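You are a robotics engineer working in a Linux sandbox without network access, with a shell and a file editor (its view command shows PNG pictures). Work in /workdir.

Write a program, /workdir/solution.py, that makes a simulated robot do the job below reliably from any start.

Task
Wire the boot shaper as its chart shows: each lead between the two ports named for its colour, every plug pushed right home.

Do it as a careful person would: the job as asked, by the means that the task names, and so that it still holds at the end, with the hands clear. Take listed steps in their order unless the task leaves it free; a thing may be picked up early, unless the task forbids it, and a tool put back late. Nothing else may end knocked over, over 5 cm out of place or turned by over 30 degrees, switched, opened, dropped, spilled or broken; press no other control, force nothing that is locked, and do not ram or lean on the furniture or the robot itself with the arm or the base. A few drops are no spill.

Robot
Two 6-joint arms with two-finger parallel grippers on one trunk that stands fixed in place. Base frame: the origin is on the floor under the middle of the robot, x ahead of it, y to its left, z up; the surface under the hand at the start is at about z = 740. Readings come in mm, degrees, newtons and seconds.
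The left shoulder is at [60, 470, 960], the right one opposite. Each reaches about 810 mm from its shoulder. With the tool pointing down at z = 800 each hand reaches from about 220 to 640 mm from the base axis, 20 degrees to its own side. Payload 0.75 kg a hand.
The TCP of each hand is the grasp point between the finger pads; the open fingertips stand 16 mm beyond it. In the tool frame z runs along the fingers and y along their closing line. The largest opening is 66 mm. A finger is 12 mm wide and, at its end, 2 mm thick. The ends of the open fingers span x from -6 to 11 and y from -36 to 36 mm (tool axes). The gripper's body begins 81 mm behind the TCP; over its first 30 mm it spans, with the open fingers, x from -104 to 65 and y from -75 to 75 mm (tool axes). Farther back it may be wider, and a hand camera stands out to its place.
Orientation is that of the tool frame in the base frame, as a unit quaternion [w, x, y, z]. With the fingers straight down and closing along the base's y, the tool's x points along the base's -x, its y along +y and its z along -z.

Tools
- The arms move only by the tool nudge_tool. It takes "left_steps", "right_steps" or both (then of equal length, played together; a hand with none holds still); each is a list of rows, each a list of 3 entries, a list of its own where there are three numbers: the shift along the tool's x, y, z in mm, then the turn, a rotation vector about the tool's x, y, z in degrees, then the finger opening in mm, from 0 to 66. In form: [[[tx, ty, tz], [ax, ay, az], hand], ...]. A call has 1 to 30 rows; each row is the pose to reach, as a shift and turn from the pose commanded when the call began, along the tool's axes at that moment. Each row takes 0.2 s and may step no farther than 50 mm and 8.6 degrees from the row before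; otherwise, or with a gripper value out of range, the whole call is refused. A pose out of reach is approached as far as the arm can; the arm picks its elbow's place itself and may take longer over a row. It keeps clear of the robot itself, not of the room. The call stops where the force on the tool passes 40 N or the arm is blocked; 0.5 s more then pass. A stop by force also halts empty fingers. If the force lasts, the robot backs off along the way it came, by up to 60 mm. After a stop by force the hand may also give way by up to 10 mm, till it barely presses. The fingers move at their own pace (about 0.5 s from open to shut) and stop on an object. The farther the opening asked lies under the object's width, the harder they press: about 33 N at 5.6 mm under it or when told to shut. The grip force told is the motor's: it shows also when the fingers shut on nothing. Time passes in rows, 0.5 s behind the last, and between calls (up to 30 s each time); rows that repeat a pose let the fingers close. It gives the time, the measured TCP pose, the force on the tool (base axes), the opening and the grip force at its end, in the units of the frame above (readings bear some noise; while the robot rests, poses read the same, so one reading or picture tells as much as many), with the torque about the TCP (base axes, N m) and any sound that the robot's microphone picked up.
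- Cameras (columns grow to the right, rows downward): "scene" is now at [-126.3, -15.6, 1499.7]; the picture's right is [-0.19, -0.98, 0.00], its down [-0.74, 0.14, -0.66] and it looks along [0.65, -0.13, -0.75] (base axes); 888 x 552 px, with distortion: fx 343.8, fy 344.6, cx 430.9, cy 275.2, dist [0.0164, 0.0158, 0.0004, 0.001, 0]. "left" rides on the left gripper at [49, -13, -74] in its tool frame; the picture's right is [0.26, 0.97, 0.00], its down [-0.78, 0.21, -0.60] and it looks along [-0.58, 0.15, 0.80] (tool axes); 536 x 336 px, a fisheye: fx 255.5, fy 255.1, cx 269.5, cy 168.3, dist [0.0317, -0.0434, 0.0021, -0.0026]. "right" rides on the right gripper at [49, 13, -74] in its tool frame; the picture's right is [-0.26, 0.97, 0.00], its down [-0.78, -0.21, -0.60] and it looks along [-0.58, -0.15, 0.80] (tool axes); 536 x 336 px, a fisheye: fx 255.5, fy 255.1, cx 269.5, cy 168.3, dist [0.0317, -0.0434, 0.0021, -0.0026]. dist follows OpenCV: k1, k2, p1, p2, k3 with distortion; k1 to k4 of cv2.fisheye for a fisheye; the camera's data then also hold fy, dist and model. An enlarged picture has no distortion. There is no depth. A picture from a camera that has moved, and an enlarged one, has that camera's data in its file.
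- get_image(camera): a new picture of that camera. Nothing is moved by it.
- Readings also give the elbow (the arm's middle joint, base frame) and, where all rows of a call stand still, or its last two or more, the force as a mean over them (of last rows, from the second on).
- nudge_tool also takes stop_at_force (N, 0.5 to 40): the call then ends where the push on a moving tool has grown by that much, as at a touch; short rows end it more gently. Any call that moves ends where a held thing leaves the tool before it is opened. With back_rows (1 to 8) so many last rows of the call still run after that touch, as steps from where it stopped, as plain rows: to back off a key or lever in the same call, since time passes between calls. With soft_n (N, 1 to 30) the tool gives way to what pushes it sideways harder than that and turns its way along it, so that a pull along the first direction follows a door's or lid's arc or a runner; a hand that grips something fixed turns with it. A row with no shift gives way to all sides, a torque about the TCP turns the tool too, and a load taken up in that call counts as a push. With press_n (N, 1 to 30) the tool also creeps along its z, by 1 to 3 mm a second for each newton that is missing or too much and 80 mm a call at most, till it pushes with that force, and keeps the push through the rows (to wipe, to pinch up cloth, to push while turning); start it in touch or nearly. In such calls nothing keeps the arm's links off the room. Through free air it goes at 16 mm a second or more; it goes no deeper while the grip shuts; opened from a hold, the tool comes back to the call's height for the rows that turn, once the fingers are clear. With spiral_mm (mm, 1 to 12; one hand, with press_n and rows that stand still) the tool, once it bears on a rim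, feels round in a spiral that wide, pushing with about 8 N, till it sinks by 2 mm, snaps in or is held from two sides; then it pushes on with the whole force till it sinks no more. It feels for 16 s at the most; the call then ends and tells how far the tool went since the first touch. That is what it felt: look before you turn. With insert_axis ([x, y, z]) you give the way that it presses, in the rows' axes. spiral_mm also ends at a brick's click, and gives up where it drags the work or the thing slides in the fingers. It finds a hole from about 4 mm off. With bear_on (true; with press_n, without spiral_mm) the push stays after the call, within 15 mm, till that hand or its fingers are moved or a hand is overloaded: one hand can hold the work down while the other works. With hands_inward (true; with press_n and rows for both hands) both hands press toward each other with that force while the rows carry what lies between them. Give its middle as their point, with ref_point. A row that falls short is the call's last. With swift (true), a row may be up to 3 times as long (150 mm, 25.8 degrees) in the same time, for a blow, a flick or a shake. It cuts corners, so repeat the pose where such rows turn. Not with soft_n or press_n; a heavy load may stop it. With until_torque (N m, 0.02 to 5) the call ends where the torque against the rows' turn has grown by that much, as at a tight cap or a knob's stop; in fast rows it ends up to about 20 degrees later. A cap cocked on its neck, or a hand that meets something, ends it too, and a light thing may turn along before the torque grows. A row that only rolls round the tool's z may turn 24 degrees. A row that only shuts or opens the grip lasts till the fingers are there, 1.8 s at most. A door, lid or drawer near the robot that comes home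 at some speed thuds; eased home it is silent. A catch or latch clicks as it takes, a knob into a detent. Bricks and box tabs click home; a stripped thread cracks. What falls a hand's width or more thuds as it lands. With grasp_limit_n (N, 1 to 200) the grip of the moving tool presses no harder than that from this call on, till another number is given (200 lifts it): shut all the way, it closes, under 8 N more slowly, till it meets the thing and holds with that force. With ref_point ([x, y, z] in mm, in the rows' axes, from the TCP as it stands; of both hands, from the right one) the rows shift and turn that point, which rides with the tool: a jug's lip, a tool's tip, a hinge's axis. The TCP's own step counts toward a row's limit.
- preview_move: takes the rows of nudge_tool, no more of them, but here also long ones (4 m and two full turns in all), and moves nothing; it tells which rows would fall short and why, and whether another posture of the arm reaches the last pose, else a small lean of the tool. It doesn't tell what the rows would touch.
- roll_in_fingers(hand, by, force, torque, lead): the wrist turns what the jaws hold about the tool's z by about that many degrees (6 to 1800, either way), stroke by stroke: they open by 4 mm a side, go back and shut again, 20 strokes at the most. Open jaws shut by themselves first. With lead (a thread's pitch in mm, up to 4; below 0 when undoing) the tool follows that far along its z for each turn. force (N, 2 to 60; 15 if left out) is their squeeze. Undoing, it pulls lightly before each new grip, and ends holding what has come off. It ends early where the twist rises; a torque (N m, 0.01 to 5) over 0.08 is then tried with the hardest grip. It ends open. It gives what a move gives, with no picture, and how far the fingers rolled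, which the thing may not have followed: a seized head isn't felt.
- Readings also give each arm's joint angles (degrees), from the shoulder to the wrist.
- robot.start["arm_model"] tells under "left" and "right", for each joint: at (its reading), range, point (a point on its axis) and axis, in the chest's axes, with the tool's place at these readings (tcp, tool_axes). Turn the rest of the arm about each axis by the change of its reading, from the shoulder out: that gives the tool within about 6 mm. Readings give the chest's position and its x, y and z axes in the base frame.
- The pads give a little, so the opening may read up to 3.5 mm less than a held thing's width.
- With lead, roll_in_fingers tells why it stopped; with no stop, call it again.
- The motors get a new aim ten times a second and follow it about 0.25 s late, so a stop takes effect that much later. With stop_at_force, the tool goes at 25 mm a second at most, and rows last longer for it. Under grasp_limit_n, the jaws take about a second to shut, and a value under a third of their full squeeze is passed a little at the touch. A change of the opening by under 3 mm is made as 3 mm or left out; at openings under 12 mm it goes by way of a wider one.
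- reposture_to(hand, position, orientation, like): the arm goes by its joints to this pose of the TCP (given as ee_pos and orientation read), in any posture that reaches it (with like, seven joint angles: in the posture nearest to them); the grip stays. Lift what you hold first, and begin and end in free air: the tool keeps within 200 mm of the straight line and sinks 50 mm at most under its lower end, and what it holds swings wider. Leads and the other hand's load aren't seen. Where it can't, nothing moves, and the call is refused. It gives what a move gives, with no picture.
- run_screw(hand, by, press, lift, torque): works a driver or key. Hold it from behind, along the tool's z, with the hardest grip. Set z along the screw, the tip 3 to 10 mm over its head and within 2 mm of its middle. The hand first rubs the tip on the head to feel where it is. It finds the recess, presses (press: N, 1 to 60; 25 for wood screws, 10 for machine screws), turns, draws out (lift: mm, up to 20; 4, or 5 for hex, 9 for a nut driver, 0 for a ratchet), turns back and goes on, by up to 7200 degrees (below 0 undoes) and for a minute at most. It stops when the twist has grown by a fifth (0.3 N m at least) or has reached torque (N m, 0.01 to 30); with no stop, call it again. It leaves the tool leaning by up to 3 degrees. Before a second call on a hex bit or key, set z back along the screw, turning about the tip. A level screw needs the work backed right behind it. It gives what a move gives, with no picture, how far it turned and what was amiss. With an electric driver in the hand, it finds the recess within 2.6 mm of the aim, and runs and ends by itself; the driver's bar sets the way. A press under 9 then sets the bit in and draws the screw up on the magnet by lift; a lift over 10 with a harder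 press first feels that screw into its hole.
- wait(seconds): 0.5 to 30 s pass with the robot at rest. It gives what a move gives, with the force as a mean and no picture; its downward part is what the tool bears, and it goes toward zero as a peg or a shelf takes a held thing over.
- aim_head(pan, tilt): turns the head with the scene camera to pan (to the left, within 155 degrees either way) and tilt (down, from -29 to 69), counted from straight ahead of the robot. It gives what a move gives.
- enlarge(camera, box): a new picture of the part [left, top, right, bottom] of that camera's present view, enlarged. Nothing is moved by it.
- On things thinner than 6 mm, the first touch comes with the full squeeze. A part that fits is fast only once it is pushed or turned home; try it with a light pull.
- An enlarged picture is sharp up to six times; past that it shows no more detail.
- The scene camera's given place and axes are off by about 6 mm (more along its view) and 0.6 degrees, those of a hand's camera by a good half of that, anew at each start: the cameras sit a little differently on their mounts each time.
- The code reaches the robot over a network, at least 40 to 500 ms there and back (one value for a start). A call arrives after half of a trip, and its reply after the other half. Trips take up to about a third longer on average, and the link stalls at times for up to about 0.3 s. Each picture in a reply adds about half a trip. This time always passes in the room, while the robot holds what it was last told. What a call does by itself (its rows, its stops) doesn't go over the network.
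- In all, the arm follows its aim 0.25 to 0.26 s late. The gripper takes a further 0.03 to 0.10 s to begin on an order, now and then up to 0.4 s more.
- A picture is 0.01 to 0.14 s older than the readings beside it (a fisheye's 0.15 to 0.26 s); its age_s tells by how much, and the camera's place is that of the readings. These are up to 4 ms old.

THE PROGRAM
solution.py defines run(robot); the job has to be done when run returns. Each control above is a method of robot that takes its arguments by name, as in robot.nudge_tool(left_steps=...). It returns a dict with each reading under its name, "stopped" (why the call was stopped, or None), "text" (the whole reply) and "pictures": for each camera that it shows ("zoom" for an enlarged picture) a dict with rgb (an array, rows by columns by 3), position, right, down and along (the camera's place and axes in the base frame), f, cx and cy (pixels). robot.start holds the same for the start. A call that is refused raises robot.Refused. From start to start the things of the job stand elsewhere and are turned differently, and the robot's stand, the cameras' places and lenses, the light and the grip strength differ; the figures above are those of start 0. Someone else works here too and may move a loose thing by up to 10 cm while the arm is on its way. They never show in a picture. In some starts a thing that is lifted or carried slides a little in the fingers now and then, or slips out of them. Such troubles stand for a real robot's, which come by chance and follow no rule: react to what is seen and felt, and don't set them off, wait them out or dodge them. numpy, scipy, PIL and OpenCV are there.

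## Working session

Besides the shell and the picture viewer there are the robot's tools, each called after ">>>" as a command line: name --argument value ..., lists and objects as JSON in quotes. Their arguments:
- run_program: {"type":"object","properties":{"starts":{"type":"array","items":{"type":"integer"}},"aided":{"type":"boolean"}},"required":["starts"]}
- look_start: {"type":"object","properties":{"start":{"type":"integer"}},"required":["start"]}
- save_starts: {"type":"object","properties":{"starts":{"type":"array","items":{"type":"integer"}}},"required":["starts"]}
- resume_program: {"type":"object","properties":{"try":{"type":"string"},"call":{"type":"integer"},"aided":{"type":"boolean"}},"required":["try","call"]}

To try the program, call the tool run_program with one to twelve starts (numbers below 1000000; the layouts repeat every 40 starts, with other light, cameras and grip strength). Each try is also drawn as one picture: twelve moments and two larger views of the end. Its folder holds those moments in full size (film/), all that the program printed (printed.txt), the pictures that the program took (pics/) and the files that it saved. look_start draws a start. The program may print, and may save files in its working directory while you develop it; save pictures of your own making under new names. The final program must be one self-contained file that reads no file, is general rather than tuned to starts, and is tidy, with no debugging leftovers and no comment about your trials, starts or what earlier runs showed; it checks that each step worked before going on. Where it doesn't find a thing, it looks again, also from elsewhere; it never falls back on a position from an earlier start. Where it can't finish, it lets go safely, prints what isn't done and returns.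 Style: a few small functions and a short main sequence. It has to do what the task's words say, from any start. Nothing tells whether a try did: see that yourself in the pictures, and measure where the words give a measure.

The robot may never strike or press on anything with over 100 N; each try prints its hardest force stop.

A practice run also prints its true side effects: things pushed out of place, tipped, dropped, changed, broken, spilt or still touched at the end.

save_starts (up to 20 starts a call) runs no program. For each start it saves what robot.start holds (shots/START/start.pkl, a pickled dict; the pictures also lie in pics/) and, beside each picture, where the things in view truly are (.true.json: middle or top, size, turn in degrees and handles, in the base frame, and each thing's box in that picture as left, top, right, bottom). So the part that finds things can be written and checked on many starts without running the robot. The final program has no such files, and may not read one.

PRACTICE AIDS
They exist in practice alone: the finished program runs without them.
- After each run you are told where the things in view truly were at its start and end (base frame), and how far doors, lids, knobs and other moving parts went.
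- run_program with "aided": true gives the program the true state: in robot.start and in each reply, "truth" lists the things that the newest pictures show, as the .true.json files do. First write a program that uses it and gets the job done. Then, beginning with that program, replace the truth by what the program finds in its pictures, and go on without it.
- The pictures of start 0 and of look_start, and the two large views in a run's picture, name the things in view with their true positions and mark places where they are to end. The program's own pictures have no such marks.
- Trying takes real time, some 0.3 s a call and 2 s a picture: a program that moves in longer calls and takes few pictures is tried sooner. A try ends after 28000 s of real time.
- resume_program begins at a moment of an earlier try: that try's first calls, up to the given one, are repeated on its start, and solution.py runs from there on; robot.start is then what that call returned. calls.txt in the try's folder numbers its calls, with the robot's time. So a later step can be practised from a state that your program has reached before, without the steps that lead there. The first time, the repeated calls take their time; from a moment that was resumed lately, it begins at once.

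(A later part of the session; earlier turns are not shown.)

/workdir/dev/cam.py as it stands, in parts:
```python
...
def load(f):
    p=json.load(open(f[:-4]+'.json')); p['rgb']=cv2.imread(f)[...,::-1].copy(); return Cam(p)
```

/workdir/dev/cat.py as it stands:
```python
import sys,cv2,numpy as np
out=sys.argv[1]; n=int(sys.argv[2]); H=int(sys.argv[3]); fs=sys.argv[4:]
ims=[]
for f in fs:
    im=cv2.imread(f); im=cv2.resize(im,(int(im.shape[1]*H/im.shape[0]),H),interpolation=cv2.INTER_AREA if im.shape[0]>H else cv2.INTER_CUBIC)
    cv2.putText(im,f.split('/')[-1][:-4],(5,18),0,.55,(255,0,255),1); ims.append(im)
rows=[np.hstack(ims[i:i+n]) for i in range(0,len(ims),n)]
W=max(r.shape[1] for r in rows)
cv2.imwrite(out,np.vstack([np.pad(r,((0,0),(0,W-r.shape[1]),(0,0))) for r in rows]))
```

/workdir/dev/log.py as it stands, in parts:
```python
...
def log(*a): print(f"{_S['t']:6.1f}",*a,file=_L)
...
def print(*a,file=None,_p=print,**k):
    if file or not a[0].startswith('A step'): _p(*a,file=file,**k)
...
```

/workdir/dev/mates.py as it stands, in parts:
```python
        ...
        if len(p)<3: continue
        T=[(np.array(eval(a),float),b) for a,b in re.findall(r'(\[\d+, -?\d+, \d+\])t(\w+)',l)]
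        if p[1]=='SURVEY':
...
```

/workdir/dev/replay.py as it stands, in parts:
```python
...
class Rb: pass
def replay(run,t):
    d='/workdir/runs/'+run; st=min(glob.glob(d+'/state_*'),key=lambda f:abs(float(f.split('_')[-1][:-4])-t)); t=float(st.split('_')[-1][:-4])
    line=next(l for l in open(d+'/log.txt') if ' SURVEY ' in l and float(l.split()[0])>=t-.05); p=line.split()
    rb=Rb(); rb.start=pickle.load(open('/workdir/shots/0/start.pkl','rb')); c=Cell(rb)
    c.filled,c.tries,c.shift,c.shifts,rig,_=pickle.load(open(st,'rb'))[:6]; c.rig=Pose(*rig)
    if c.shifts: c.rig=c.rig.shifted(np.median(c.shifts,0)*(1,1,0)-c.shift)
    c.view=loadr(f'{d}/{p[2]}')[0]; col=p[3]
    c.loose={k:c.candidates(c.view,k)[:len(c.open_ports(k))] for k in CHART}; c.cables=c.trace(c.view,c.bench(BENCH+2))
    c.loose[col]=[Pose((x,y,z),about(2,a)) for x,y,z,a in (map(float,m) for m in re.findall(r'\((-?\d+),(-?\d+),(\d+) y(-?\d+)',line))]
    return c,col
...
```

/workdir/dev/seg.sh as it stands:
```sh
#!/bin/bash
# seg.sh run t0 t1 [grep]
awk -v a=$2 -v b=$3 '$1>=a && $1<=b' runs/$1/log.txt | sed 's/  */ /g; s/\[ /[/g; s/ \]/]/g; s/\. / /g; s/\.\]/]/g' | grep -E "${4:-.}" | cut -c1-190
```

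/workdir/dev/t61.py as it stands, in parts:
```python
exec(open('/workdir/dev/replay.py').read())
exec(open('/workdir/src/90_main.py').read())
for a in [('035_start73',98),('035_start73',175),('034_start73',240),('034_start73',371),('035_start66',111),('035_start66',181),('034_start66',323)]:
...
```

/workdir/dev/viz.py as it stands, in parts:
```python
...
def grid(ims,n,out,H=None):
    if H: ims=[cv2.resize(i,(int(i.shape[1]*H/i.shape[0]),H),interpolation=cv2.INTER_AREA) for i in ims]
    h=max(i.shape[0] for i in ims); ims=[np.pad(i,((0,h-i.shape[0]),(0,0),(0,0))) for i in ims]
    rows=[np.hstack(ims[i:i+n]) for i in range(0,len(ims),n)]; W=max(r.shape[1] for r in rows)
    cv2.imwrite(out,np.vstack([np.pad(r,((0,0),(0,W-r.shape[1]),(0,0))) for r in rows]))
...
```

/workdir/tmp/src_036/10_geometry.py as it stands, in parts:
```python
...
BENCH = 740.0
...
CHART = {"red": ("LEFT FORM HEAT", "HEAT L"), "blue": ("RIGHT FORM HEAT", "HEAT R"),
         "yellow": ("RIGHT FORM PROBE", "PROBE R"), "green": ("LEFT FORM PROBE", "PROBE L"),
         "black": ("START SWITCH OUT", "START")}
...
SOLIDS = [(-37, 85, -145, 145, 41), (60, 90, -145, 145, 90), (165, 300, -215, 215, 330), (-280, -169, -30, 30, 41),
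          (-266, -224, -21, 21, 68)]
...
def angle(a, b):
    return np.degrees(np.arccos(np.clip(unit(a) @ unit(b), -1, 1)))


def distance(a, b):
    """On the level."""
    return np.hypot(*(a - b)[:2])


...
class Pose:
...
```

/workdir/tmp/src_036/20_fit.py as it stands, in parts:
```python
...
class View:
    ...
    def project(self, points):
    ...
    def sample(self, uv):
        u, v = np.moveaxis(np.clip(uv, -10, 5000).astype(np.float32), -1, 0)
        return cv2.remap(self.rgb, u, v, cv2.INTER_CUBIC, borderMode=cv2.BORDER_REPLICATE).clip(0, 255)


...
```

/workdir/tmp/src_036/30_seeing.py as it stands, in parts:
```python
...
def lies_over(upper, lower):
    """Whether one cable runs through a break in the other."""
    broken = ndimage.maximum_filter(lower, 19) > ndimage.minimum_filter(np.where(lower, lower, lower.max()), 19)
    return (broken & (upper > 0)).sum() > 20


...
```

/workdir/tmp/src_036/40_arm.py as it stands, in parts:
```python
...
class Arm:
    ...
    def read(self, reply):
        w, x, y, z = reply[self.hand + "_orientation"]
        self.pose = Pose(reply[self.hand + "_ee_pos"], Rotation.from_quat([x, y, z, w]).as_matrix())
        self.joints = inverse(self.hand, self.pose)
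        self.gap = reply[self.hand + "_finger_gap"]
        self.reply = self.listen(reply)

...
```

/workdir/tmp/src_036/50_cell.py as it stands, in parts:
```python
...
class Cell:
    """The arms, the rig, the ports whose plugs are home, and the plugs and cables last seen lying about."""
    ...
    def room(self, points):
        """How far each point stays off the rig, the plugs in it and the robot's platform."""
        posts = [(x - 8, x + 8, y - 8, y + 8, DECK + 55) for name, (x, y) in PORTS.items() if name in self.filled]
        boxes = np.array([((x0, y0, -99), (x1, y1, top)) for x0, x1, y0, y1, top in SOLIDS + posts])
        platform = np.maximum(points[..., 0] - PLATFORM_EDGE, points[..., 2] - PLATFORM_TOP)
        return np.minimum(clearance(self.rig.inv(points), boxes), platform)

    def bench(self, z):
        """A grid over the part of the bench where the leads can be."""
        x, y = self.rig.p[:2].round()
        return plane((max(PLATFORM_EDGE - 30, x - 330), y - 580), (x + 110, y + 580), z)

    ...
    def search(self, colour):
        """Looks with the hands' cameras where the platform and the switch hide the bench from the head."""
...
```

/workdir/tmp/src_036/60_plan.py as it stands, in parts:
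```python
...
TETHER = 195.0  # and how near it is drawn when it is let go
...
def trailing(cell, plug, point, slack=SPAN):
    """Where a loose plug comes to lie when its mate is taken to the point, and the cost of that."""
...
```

View /workdir/tmp/s.png

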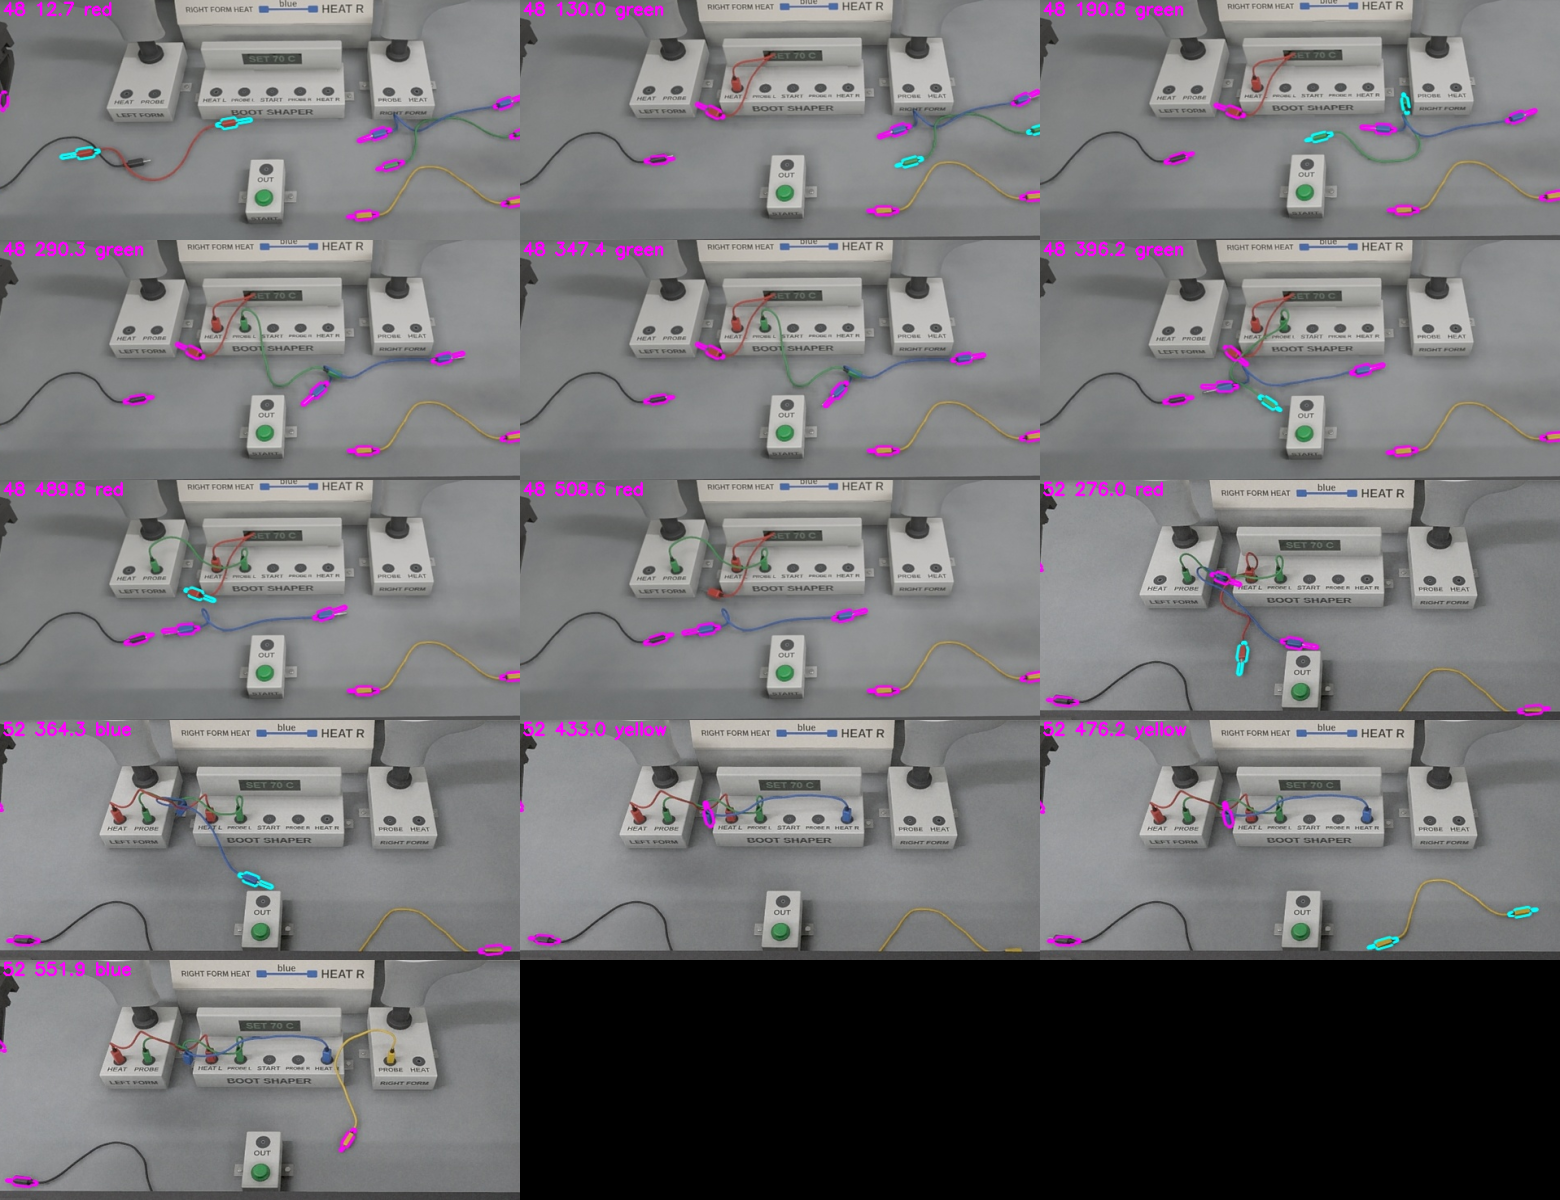

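```bash
cd /workdir && cat > dev/t62.py <<'E'
exec(open('/workdir/dev/replay.py').read())
exec(open('/workdir/src/90_main.py').read())
ims=[]
for a in [('036_start52',12),('036_start52',103),('036_start52',183),('036_start48',12),('036_start48',190),('036_start73',12)]:
    c,col=replay(*a)
    s=[f'{x[:3]}>{y[:3]}' for x,y in product(CHART,CHART) if x!=y and lies_over(c.cables[x],c.cables[y])]
    print(a,col,s)
    g=c.bench(BENCH+2); im=c.view.sample(c.view.project(g))[::-1,::-1,::-1]
    im=im[-330:,430:1100] if a[1]<100 else im[-330:,250:920]
    ims.append((255*(im/255)**.7).astype(np.uint8))
grid(ims,2,'/workdir/tmp/s.png',380)
E
python dev/t62.py; grep PLAN runs/036_start52/log.txt | head -5 | cut -c1-150;  grep PLAN runs/036_start48/log.txt | head -3 | cut -c1-150
```

```text
('036_start52', 12) red ['blu>gre', 'gre>blu']
('036_start52', 103) green ['blu>gre', 'gre>blu']
('036_start52', 183) green ['blu>gre', 'gre>blu']
('036_start48', 12) red ['gre>blu']
('036_start48', 190) green []
('036_start73', 12) black ['red>bla', 'gre>blu', 'bla>red']
  12.8 PLAN left  (439,511,748 y66 p0) t72/0 c0 -> (292,623,748 y100 p10) HEAT L
 103.9 PLAN left  (428,44,746 y66 p0) t55/0 c26 ->  PROBE L
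 183.9 PLAN left  (397,21,746 y-132 p0) t90/0 c0 -> (336,305,747 y106 p10) LEFT FORM PROBE
 276.0 PLAN left  (334,221,748 y180 p0) t90/0 c0 -> (314,275,748 y-109 p10) LEFT FORM HEAT
 364.3 PLAN left  (366,135,748 y-114 p0) t55/0 c13 ->  HEAT R
  12.7 PLAN left  (392,461,748 y102 p0) t72/0 c0 -> (277,-167,748 y-102 p10) HEAT L
 130.0 PLAN right  (456,-391,746 y-72 p0) t55/0 c0 -> (424,87,746 y78 p0) 
 190.8 PLAN left  (437,83,746 y108 p0) t90/0 c0 -> (270,239,747 y173 p10) PROBE L
```

View /workdir/tmp/s.png

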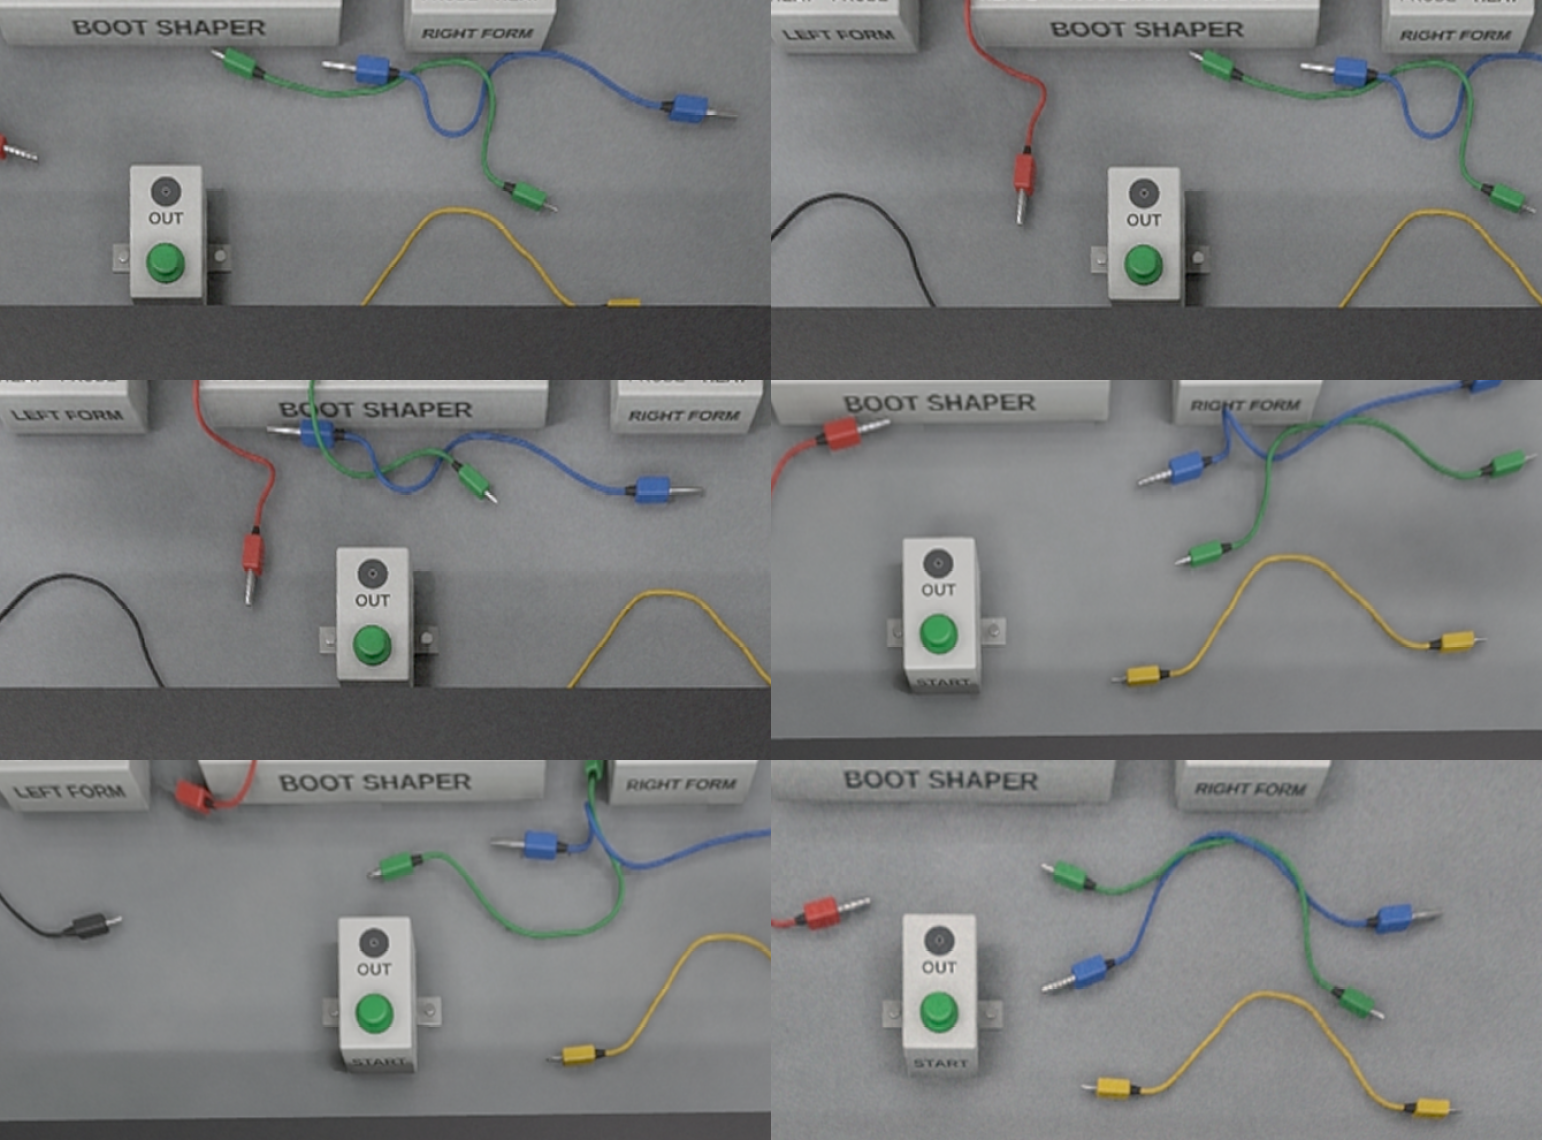

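```bash
cd /workdir && cat dev/provoke.py; for d in runs/031* runs/032* runs/036*; do awk -v d=$d '/SURVEY/{c=$4; s=0} /snap/{s=1} /pop/{print d,$1,c,"pop"} /DRAWN/{print d,$1,c,"snapped",s,$3}' $d/log.txt; done | cut -c6- | head -40; dev/seg.sh 036_start46 620 680 "push|snap|look|DRAWN|stopped" | cut -c1-175 | head -24
```

```text
MOST_MOVES=2
_MODES={2221: 0, 2192: 1, 2204: 2, 2026: 3, 2330: 1, 2289: 3, 2140: 1, 2285: 3}
def _mode(I):
    d=I.cell.robot.start; k=abs(d['left_ee_pos'][1])+abs(d['right_ee_pos'][2])+d['left_ee_pos'][0]*3
    return _MODES[min(_MODES,key=lambda m:abs(m-k))]
_seat=Insertion.seat; _home=Insertion.home
def _forced(I):
    global FORCES
    keep=FORCES; first=not hasattr(I,'once'); I.once=True; m=_mode(I); log('MODE',m,first)
    if m==2 and first: FORCES=()
    try: _seat(I)
    finally: FORCES=keep
    I.deny=m==1 and first
Insertion.seat=_forced
def _deny(I):
    r=_home(I) and not getattr(I,'deny',False); I.deny=False; return r
Insertion.home=_deny
_drive=Insertion.drive_home
def _proud(I):
    _drive(I)
    if _mode(I)==3:
        for force in (6,9,12,15,18,21,25,29):
            if I.gap()<1.8:
                I.arm.push(I.arm.pose,force*UP); I.arm.relax(); I.look(2.5)
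        I.arm.snapped=True
Insertion.drive_home=_proud
031_start1 145.4 red pop
031_start1 149.8 red snapped 1 True
031_start1 280.0 red pop
031_start1 284.3 red snapped 1 True
031_start5 102.8 red pop
031_start5 106.4 red snapped 1 True
031_start5 253.1 green pop
031_start5 256.9 green snapped 1 True
031_start5 301.9 green snapped 1 True
032_start26 610.1 blue snapped 0 True
032_start32 1019.5 black pop
032_start32 1177.5 black pop
032_start32 1180.4 black snapped 1 True
032_start33 912.9 blue snapped 0 True
036_start46 675.8 blue snapped 1 False
036_start46 738.7 blue snapped 1 False
036_start46 903.7 yellow pop
036_start46 907.5 yellow snapped 1 True
036_start58 330.0 yellow snapped 0 True
036_start58 365.3 yellow pop
036_start58 367.6 yellow snapped 1 True
036_start58 407.1 yellow pop
036_start58 411.8 yellow snapped 1 True
 620.3 look v080 pad [-2.6 -0.3 1.5] tilt 54 rot [2 1 0] [93 87 89] disc d [-1.4 -0.7 -1.2] 100 tip [1.3 1.4] gap 33.8 pr 34.7 lean [-1 0] tz [(823, 1)]
 621.8 look v081 pad [-2.6 0.1 1.2] tilt 54 rot [1 1 0] [88 81 94] disc d [-0.8 0.2 -0.4] 100 tip [0.2 0.7] gap 33.3 pr 33.4 lean [0 0] tz [(822, 0)]
 627.1 push [0 0 -6] err [-0.1 -0 -3.8] F [2.1, 2.2, -2.5] g 13.9
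 627.1 look v082 pad [-2.6 -0.3 1.5] tilt 53 rot [1 2 0] [98 87 92] disc d [0.4 -0.4 -0.1] 83 tip [0.8 0.2] gap 18.3 pr 18.6 lean [-1 0] tz [(807, 1)]
 631.2 push [0 0 -15] err [0.1 0 -1.7] F [-3.6, -4.1, -1.5] g 13.9
 631.2 look v083 pad [-2.3 -0.4 1.3] tilt 52 rot [0 3 -1] [96 100 94] disc d [-0.3 -0.1 0.5] 82 tip [1.7 0.2] gap 5.8 pr 6.1 lean [-2 0] tz [(795, 1)]
 635.8 push [0 0 -21] err [0.5 -0.3 -0.3] F [-4.3, -1.9, 1.6] g 13.9
 635.8 look v084 pad [-2 -0.2 1.5] tilt 51 rot [0 4 0] [100 25 94] disc d [-0 0.2 0.2] 85 tip [3 0.2] gap 2.5 pr 3.0 lean [-3 0] tz [(792, 0)]
 640.6 push [0 0 -25] err [1.2 0.2 4.2] F [-8.9, -7.4, 3.8] g 13.9
 640.6 look v085 pad [-2.1 -0.2 1.5] tilt 52 rot [0 3 0] [100 0 99] disc d [-0 0 -0.1] 86 tip [3.2 0.1] gap 3.1 pr 3.8 lean [-2 0] tz [(792, 1)]
 645.5 push [0 0 -29] err [1.3 0.4 1.8] F [-1.3, 1.6, 1.4] g 13.9
 645.5 look v086 pad [-0.3 -0.5 1.5] tilt 52 rot [1 3 0] [94 0 95] disc d [0 0.1 0.1] 84 tip [3.4 0] gap 2.2 pr 2.9 lean [-2 0] tz [(792, 1)]
 648.4 ! heard: snap | stopped in row 10 (right hand): F passed its limit at 40 N 
 648.4 push [0 0 -32] err [0.4 0.3 0.6] F [-2.0, -3.9, 2.0] g 13.9
 649.6 look v087 pad [4.7 -0.4 1.6] tilt 50 rot [1 5 1] [100 0 96] disc d [-1.9 0.4 0.9] 78 tip [4.7 -0.9] gap 2.2 pr 3.0 lean [-3 1] tz [(792, 1)]
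 653.7 push [0 0 12] err [0.1 0.2 0.9] F [-1.9, 0.8, -15.6] g 13.9
 655.1 look v088 pad [4.8 -0.4 2.7] tilt 49 rot [2 6 1] [98 80 95] disc d [1.2 -0.5 -0.3] 74 tip [5.8 -0] gap 4.7 pr 5.7 lean [-5 0] tz [(794, 0)]
 658.5 push [0 0 21] err [0.7 0.9 1.6] F [5.9, 9.6, -24.8] g 13.9
 659.9 look v089 pad [4.9 -0.4 2.5] tilt 52 rot [2 3 0] [98 100 94] disc d [-2.8 0.7 1.1] 72 tip [7.6 -0.4] gap 6.1 pr 7.8 lean [-3 1] tz [(796, 1)]
 662.7 ! stopped in row 10 (right hand): the arm was blocked
 662.7 push [0 0 25] err [0 0.3 2.3] F [-6.1, -7.6, 1.8] g 13.9
 663.9 look v090 pad [4.9 -0.2 2.1] tilt 53 rot [3 2 0] [100 90 92] disc d [2.2 -0.5 -0.7] 76 tip [4.5 0] gap 9.1 pr 10.2 lean [-2 1] tz [(799, 1)]
 666.6 ! stopped in row 9 (right hand): the arm was blocked
 666.6 push [0 0 29] err [0.7 0.8 3] F [-5.7, -5.0, 1.7] g 13.9
```

```bash
cd /workdir && cat > dev/t63.py <<'E'
exec(open('/workdir/dev/replay.py').read())
rows=[]
rb=Rb(); rb.start=pickle.load(open('/workdir/shots/0/start.pkl','rb')); c=Cell(rb)
for d in sorted(glob.glob('runs/02[79]_*')+glob.glob('runs/03[026]_*')):
    st=glob.glob(d+'/state_*')
    if not st: continue
    rig=pickle.load(open(max(st,key=lambda f:float(f.split('_')[-1][:-4])),'rb'))[4][0]
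    c.rig=Pose((round((rig[0]-482)/50)*50+482,round(rig[1]/50)*50,740)); n={}
    tr=lambda s:[np.array(eval(x),float) for x in re.findall(r'(\[\d+, -?\d+, \d+\])t',s)]
    for l in open(d+'/log.txt'):
        if ' SURVEY ' in l: col=l.split()[3]; before=tr(l.split('| true')[1]); seen=l.split('|')[0].count('(')
        if ' SEARCH ' in l: seen=l.split('|')[0].count('(')
        if ' PLAN ' in l: pl=[np.array(list(map(float,m))) for m in re.findall(r'\((-?\d+),(-?\d+),(\d+)',l)]; hand=l.split()[2]
        m=re.search(r'INSERTED ([A-Z ]+?) (True|False)',l)
        if m:
            n[col]=n.get(col,0)+1
            if n[col]==1 and len(before)==2:
                port=c.port(m.group(1)).p; mate=max(before,key=lambda p:distance(p,pl[0])); aft=[p for p in tr(l) if distance(p,port)>10]
                rows.append(dict(run=d[5:8]+'/'+d.split('start')[1],col=col,port=m.group(1),seen=seen,rig=c.rig.p,plug=pl[0],spot=pl[1] if len(pl)>1 else None,mate=mate,after=aft[0] if aft else None,pp=port,room0=c.room(mate),room1=c.room(aft[0]) if aft else None))
pickle.dump(rows,open('tmp/first.pkl','wb'))
print(len(rows),'first insertions; unseen after',sum(r['after'] is None for r in rows))
I=lambda p,r:None if p is None else tuple(int(x) for x in (p-r['rig'])[:2])
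for r in rows:
    if r['after'] is None or r['room1']<22:
        print(r['run'],r['col'][:3],r['port'].replace('FORM','F').replace('RIGHT','R').replace('LEFT','L'),'seen',r['seen'],'plug',I(r['plug'],r),'spot',I(r['spot'],r),'mate',I(r['mate'],r),'r%.0f'%r['room0'],'d%.0f'%distance(r['mate'],r['pp']),'->',I(r['after'],r),r['after'] is not None and 'z%d r%.0f'%(r['after'][2],r['room1']))
E
python dev/t63.py
```

```text
234 first insertions; unseen after 4
027/1 gre L F PROBE seen 2 plug (-108, 198) spot (-216, 269) mate (-99, 41) r62 d218 -> (23, 112) z795 r14
027/10 gre PROBE L seen 2 plug (-190, -140) spot None mate (-234, -427) r158 d537 -> (-57, -94) z752 r20
027/12 yel R F PROBE seen 2 plug (-197, -430) spot None mate (-227, -177) r65 d232 -> None False
027/22 gre PROBE L seen 2 plug (-108, -455) spot None mate (-99, -174) r58 d251 -> (-54, -83) z746 r17
027/4 blu HEAT R seen 2 plug (-87, -28) spot None mate (-52, -314) r11 d208 -> (-51, -312) z749 r10
029/1 red HEAT L seen 2 plug (-143, 457) spot (-250, 523) mate (-59, 189) r18 d96 -> (-48, 155) z751 r11
029/3 bla START seen 2 plug (-203, 110) spot None mate (-122, 168) r81 d208 -> (-52, 92) z746 r15
030/11 red HEAT L seen 2 plug (-30, 483) spot (-261, 529) mate (-96, 205) r55 d133 -> (-47, 200) z751 r6
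030/19 bla START seen 2 plug (-226, 374) spot None mate (-228, 143) r64 d269 -> None False
030/24 bla START seen 2 plug (-237, 433) spot None mate (-273, 158) r69 d315 -> (-200, 74) z746 r20
032/35 blu HEAT R seen 2 plug (-106, -418) spot (-190, -543) mate (-51, -142) r14 d59 -> (-39, -150) z748 r5
032/39 red HEAT L seen 2 plug (-34, 470) spot (-240, 530) mate (-80, 203) r39 d120 -> (-20, 154) z749 r9
036/37 yel R F PROBE seen 2 plug (-198, -314) spot None mate (-224, -86) r32 d268 -> None False
036/44 blu HEAT R seen 2 plug (-87, -31) spot None mate (-52, -314) r11 d208 -> (-51, -312) z749 r10
036/46 yel R F PROBE seen 2 plug (-240, -126) spot None mate (-79, -106) r42 d151 -> (-56, -165) z746 r20
036/46 bla START seen 2 plug (-289, 428) spot None mate (-310, 154) r82 d346 -> (-155, 46) z747 r16
036/52 blu HEAT R seen 1 plug (-116, 35) spot None mate (34, 183) r21 d298 -> (7, 160) z774 r15
036/52 yel R F PROBE seen 2 plug (-186, -382) spot None mate (-249, -137) r43 d266 -> None False
036/62 blu HEAT R seen 2 plug (-48, -392) spot (-256, -525) mate (-57, -96) r20 d59 -> (-58, -224) z751 r17
036/62 gre PROBE L seen 2 plug (-115, -454) spot None mate (-81, -174) r40 d244 -> (-42, -70) z749 r5
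036/66 bla START seen 2 plug (-224, 409) spot None mate (-214, 112) r58 d242 -> (-197, 59) z747 r21
036/73 bla START seen 1 plug (-181, 369) spot None mate (33, 335) r10 d337 -> (-4, 262) z792 r11
```

```bash
cd /workdir && cat > dev/t64.py <<'E'
exec(open('/workdir/dev/replay.py').read())
R=[r for r in pickle.load(open('tmp/first.pkl','rb')) if r['after'] is not None]
rb=Rb(); rb.start=pickle.load(open('/workdir/shots/0/start.pkl','rb')); c=Cell(rb)
for r in R:
    r['d']=distance(r['mate'],r['pp']); r['d1']=distance(r['after'],r['pp']); c.rig=Pose(r['rig'])
    end=trailing(c,Pose(r['mate']),r['pp'],TETHER)[0].p; r['pred']=c.room(end); r['err']=distance(end,r['after'])
    r['swap']=angle((r['plug']-r['mate'])*(1,1,0),(r['pp']-r['mate'])*(1,1,0))
def tab(key,edges):
    for a,b in zip(edges,edges[1:]):
        S=[r for r in R if a<=r[key]<b]
        if S: print(f"{key} {a}-{b}: n{len(S)} bad<22 {sum(r['room1']<22 for r in S)} <12 {sum(r['room1']<12 for r in S)} d1 {np.percentile([r['d1'] for r in S],[10,50,90]).astype(int)} err {np.percentile([r['err'] for r in S],[50,90]).astype(int)}")
tab('d',[0,120,160,200,240,280,340,900]); tab('pred',[-99,20,35,50,65,80,300]); tab('swap',[0,45,90,135,181])
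import matplotlib; matplotlib.use('Agg'); import matplotlib.pyplot as P
f,ax=P.subplots(2,1,figsize=(13,11))
for a,cols in zip(ax,(('red','blue','black'),('green','yellow'))):
    for x0,x1,y0,y1,t in SOLIDS:
        if abs(y0)<590 and abs(y1)<590 and x0<150: a.add_patch(P.Rectangle((-y1,x0),y1-y0,x1-x0,color='0.8'))
    for r in R:
        if r['col'] in cols:
            m,e=r['mate']-r['rig'],r['after']-r['rig']; k={'yellow':'orange'}.get(r['col'],r['col']); a.plot([-m[1],-e[1]],[m[0],e[0]],c=k,lw=.5); a.plot(-e[1],e[0],'o',c=k,ms=4)
    a.set_aspect('equal'); a.set_xlim(-560,560); a.set_ylim(-330,80)
P.tight_layout(); P.savefig('tmp/s.png',dpi=90)
E
python dev/t64.py
```

```text
d 0-120: n14 bad<22 3 <12 2 d1 [ 63  81 171] err [ 62 121]
d 120-160: n29 bad<22 3 <12 2 d1 [ 70 125 162] err [50 83]
d 160-200: n32 bad<22 0 <12 0 d1 [132 154 195] err [43 58]
d 200-240: n37 bad<22 4 <12 2 d1 [155 192 229] err [38 65]
d 240-280: n27 bad<22 3 <12 1 d1 [149 193 249] err [39 66]
d 280-340: n51 bad<22 3 <12 1 d1 [151 189 246] err [45 72]
d 340-900: n40 bad<22 2 <12 0 d1 [160 199 245] err [45 83]
pred -99-20: n15 bad<22 6 <12 5 d1 [ 63 204 258] err [58 87]
pred 20-35: n11 bad<22 2 <12 1 d1 [125 174 224] err [30 80]
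pred 35-50: n36 bad<22 7 <12 1 d1 [ 70 163 233] err [39 79]
pred 50-65: n63 bad<22 2 <12 1 d1 [123 170 245] err [47 79]
pred 65-80: n27 bad<22 1 <12 0 d1 [122 164 237] err [42 78]
pred 80-300: n78 bad<22 0 <12 0 d1 [137 174 235] err [44 72]
swap 0-45: n82 bad<22 5 <12 2 d1 [164 204 251] err [39 79]
swap 45-90: n68 bad<22 1 <12 0 d1 [134 163 214] err [43 91]
swap 90-135: n53 bad<22 9 <12 4 d1 [ 81 147 205] err [49 77]
swap 135-181: n27 bad<22 3 <12 2 d1 [ 91 156 242] err [51 79]Traceback (most recent call last):
  File "/workdir/dev/t64.py", line 13, in <module>
    import matplotlib; matplotlib.use('Agg'); import matplotlib.pyplot as P
    ^^^^^^^^^^^^^^^^^
ModuleNotFoundError: No module named 'matplotlib'
```

```bash
cd /workdir && dev/seg.sh 036_start34 907 942 | cut -c1-170 | head -24; ls runs/036_start34/film | tr '\n' ' '; f=$(ls runs/036_start34/film/* | tail -3); python dev/cat.py tmp/s.png 3 400 $f
```

```text
 907.6 PLAN left CABLE (486,131,746 y-143 p-0) t90/0 c26 -> (353,116,746 y-113 p0) 
 916.8 cable v127 (485,131,746 y-129 p-0) guess (486,131,746 y-143 p-0)
 916.8 adjusted c13
 919.1 cable v128 (479,129,746 y-125 p-0) guess (485,131,746 y-129 p-0)
 925.5 down [481.2 132.7 758.4] err [-0.2 -1.2 -0.1] F [-14.9, 12.1, 4.6] dt 4.2 g 29.8
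 927.1 grip 0 200 -> 0.2 33.3 [482 132 759.6]
 932.0 ! stopped in row 11 (left hand): F passed its limit at 40 N 
 932.0 RECOVER Trouble('the left arm was held up')
 933.5 grip 25 200 -> 25.5 0.7 [407.9 147.1 844.2]
 935.7 move 5 [405.8 154.3 880.8] err [2.8 5.6 -18.2] rot [1.6 1.3 0.7] sag [-0.1 -1.7 -0.3 0 -0 -0.1] touch
 935.7 TROUBLE Trouble('the left arm was held up')
 937.4 ! stopped in row 4 (left hand): F passed its limit at 40 N 
 937.4 TROUBLE survey Trouble('the left arm was held up')
 939.1 ! stopped in row 3 (left hand): F passed its limit at 40 N 
 939.1 TROUBLE survey Trouble('the left arm was held up')
 940.8 ! stopped in row 4 (left hand): F passed its limit at 40 N 
 940.8 TROUBLE survey Trouble('the left arm was held up')
00_0s.png 01_30s.png 02_71s.png 03_111s.png 04_165s.png 05_240s.png 06_333s.png 07_466s.png 08_642s.png 09_751s.png 10_886s.png 11_1006s.png 
```

View /workdir/tmp/s.png

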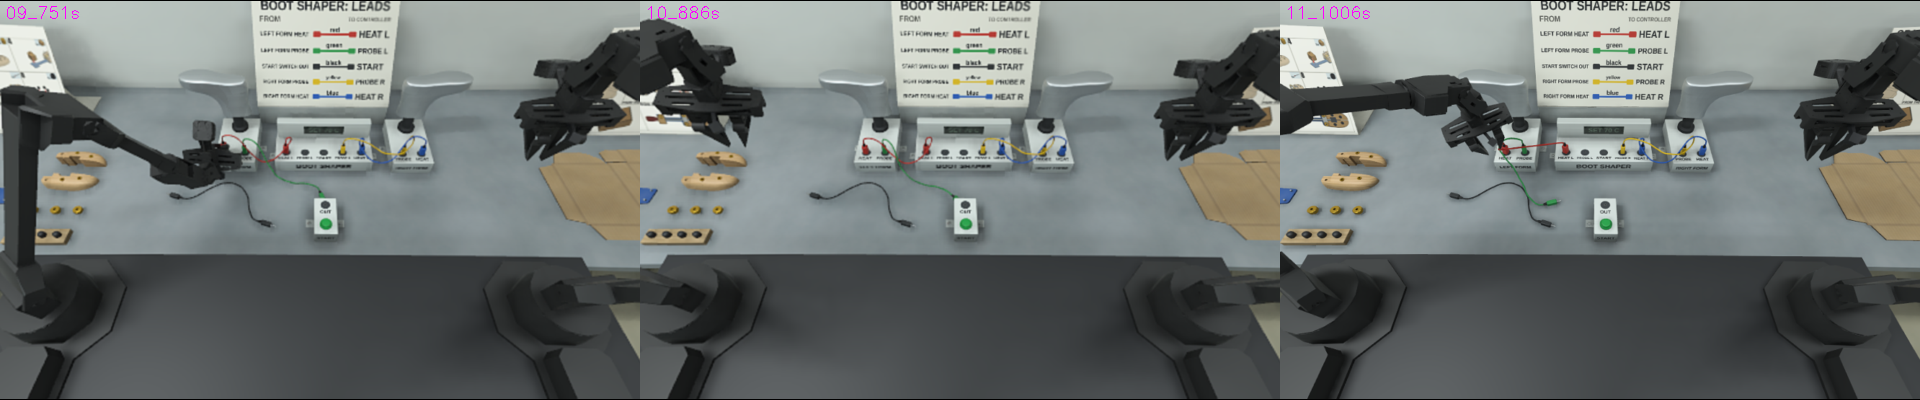

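```bash
cd /workdir && cat > dev/t65.py <<'E'
exec(open('/workdir/dev/replay.py').read())
from multiprocessing import Pool
def job(d):
    out=[]
    ts=sorted(float(f.split('_')[-1][:-4]) for f in glob.glob(d+'/state_*'))
    L=open(d+'/log.txt').read().split('\n')
    for t,t2 in zip(ts,ts[1:]+[9e9]):
        try: c,col=replay(d[5:],t)
        except StopIteration: continue
        seg=[l for l in L if l[:6].strip().replace('.','').isdigit() and t-.05<=float(l[:6])<t2-.05]
        out.append(dict(run=d[5:],t=t,col=col,filled=set(c.filled),rig=c.rig.p,loose={k:[(p.p,p.R) for p in v] for k,v in c.loose.items()},
            cables={k:(np.argwhere(v>0).astype(np.int16),v[v>0].astype(np.int16)) for k,v in c.cables.items()},origin=c.bench(BENCH)[0,0],shape=c.bench(BENCH).shape[:2],
            over=[(a,b) for a,b in product(CHART,CHART) if a!=b and lies_over(c.cables[a],c.cables[b])],
            plan=next((l[7:] for l in seg if ' PLAN ' in l),''),survey=next((l[7:] for l in seg if ' SURVEY ' in l),''),res=[l[7:60] for l in seg if 'TROUBLE' in l or 'INSERTED' in l]))
    return out
R=Pool(2).map(job,sorted(glob.glob('runs/030_*')+glob.glob('runs/032_*')+glob.glob('runs/036_*')),1)
pickle.dump(R,open('tmp/states.pkl','wb')); print(sum(map(len,R)))
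E
time python dev/t65.py
```

```text
518
real	7m48.688s
user	14m39.262s
sys	0m23.207s
```

```bash
cd /workdir && cat > dev/t66.py <<'E'
exec(open('/workdir/dev/viz.py').read())
import collections
from scipy.spatial import cKDTree
R=pickle.load(open('tmp/states.pkl','rb'))
tab=collections.defaultdict(list)
def pts(s,k): return s['cables'][k][0]+s['origin'][:2]
for run in R:
    for s,n in zip(run,run[1:]):
        A=s['col']
        if not s['plan']: continue
        for B in CHART:
            if B==A or any(p in s['filled'] for p in CHART[B]): continue
            a,b,b2=pts(s,A),pts(s,B),pts(n,B)
            if len(a)<50 or len(b)<150: continue
            own=np.vstack([a]+[p[None,:2] for p,_ in s['loose'][A]])
            gap=cKDTree(own).query(b)[0].min()
            moved=np.percentile(cKDTree(b).query(b2)[0],90) if len(b2)>100 else -1
            anch=any(p in s['filled'] for p in CHART[A])
            key=('anch' if anch else 'free','B>A' if (B,A) in s['over'] else 'A>B' if (A,B) in s['over'] else 'touch' if gap<12 else 'apart')
            tab[key].append((moved,f"{s['run'][:3]}/{s['run'][9:]}@{s['t']:.0f} {B[:3]} by {A[:3]} {moved:.0f}"))
for k in sorted(tab):
    v=tab[k]; print(k,len(v),'>40:',sum(m>40 for m,_ in v),[x for m,x in v if m>70])
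print([x for m,x in tab[('anch','B>A')]]); print([x for m,x in tab[('anch','touch')]])
E
python dev/t66.py
```

```text
('anch', 'A>B') 13 >40: 3 ['032/33@216 blu by gre 184', '036/48@347 blu by gre 230']
('anch', 'B>A') 8 >40: 1 ['036/52@184 blu by gre 173']
('anch', 'apart') 405 >40: 2 ['032/26@763 bla by yel 147']
('anch', 'touch') 33 >40: 5 ['032/33@477 bla by red 169', '036/58@253 gre by yel 256', '036/73@293 bla by red 148', '036/73@963 bla by red 144']
('free', 'A>B') 42 >40: 5 ['032/33@88 blu by gre 265', '036/46@577 yel by blu 209', '036/73@161 blu by gre 83', '036/73@212 blu by gre 134']
('free', 'B>A') 9 >40: 3 ['036/52@104 blu by gre 257']
('free', 'apart') 361 >40: 4 ['030/23@15 bla by red 97', '032/33@144 bla by gre 316', '032/33@550 bla by blu 176', '032/35@294 bla by blu 360']
('free', 'touch') 33 >40: 3 ['036/46@80 blu by gre 188']
['032/33@394 blu by gre 13', '032/33@477 blu by red 4', '036/46@237 blu by gre 0', '036/46@257 blu by gre 8', '036/52@184 blu by gre 173', '036/52@276 blu by red 39', '036/73@393 blu by gre 0', '036/73@478 blu by gre 16']
['030/11@289 gre by blu 3', '030/11@654 bla by red 1', '030/11@699 bla by red 2', '030/13@294 gre by blu 18', '030/15@181 gre by yel 1', '030/16@240 blu by gre 6', '030/16@331 yel by red 0', '030/19@189 yel by gre 4', '030/20@217 bla by gre 36', '030/20@284 bla by gre 1', '030/21@183 blu by gre 6', '030/23@463 bla by red 1', '032/26@268 yel by gre 23', '032/26@321 yel by gre 2', '032/26@431 bla by red 54', '032/27@238 gre by yel 3', '032/28@326 bla by red 3', '032/33@216 bla by gre 1', '032/33@477 bla by red 169', '032/34@793 bla by red 4', '032/34@948 bla by red 7', '032/38@172 gre by yel 22', '036/34@269 gre by yel 2', '036/44@215 blu by gre 0', '036/44@237 blu by gre 0', '036/44@262 blu by gre 0', '036/46@292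 blu by gre 29', '036/46@292 yel by gre 20', '036/48@396 blu by gre 11', '036/58@253 gre by yel 256', '036/66@376 yel by gre 0', '036/73@293 bla by red 148', '036/73@963 bla by red 144']
```

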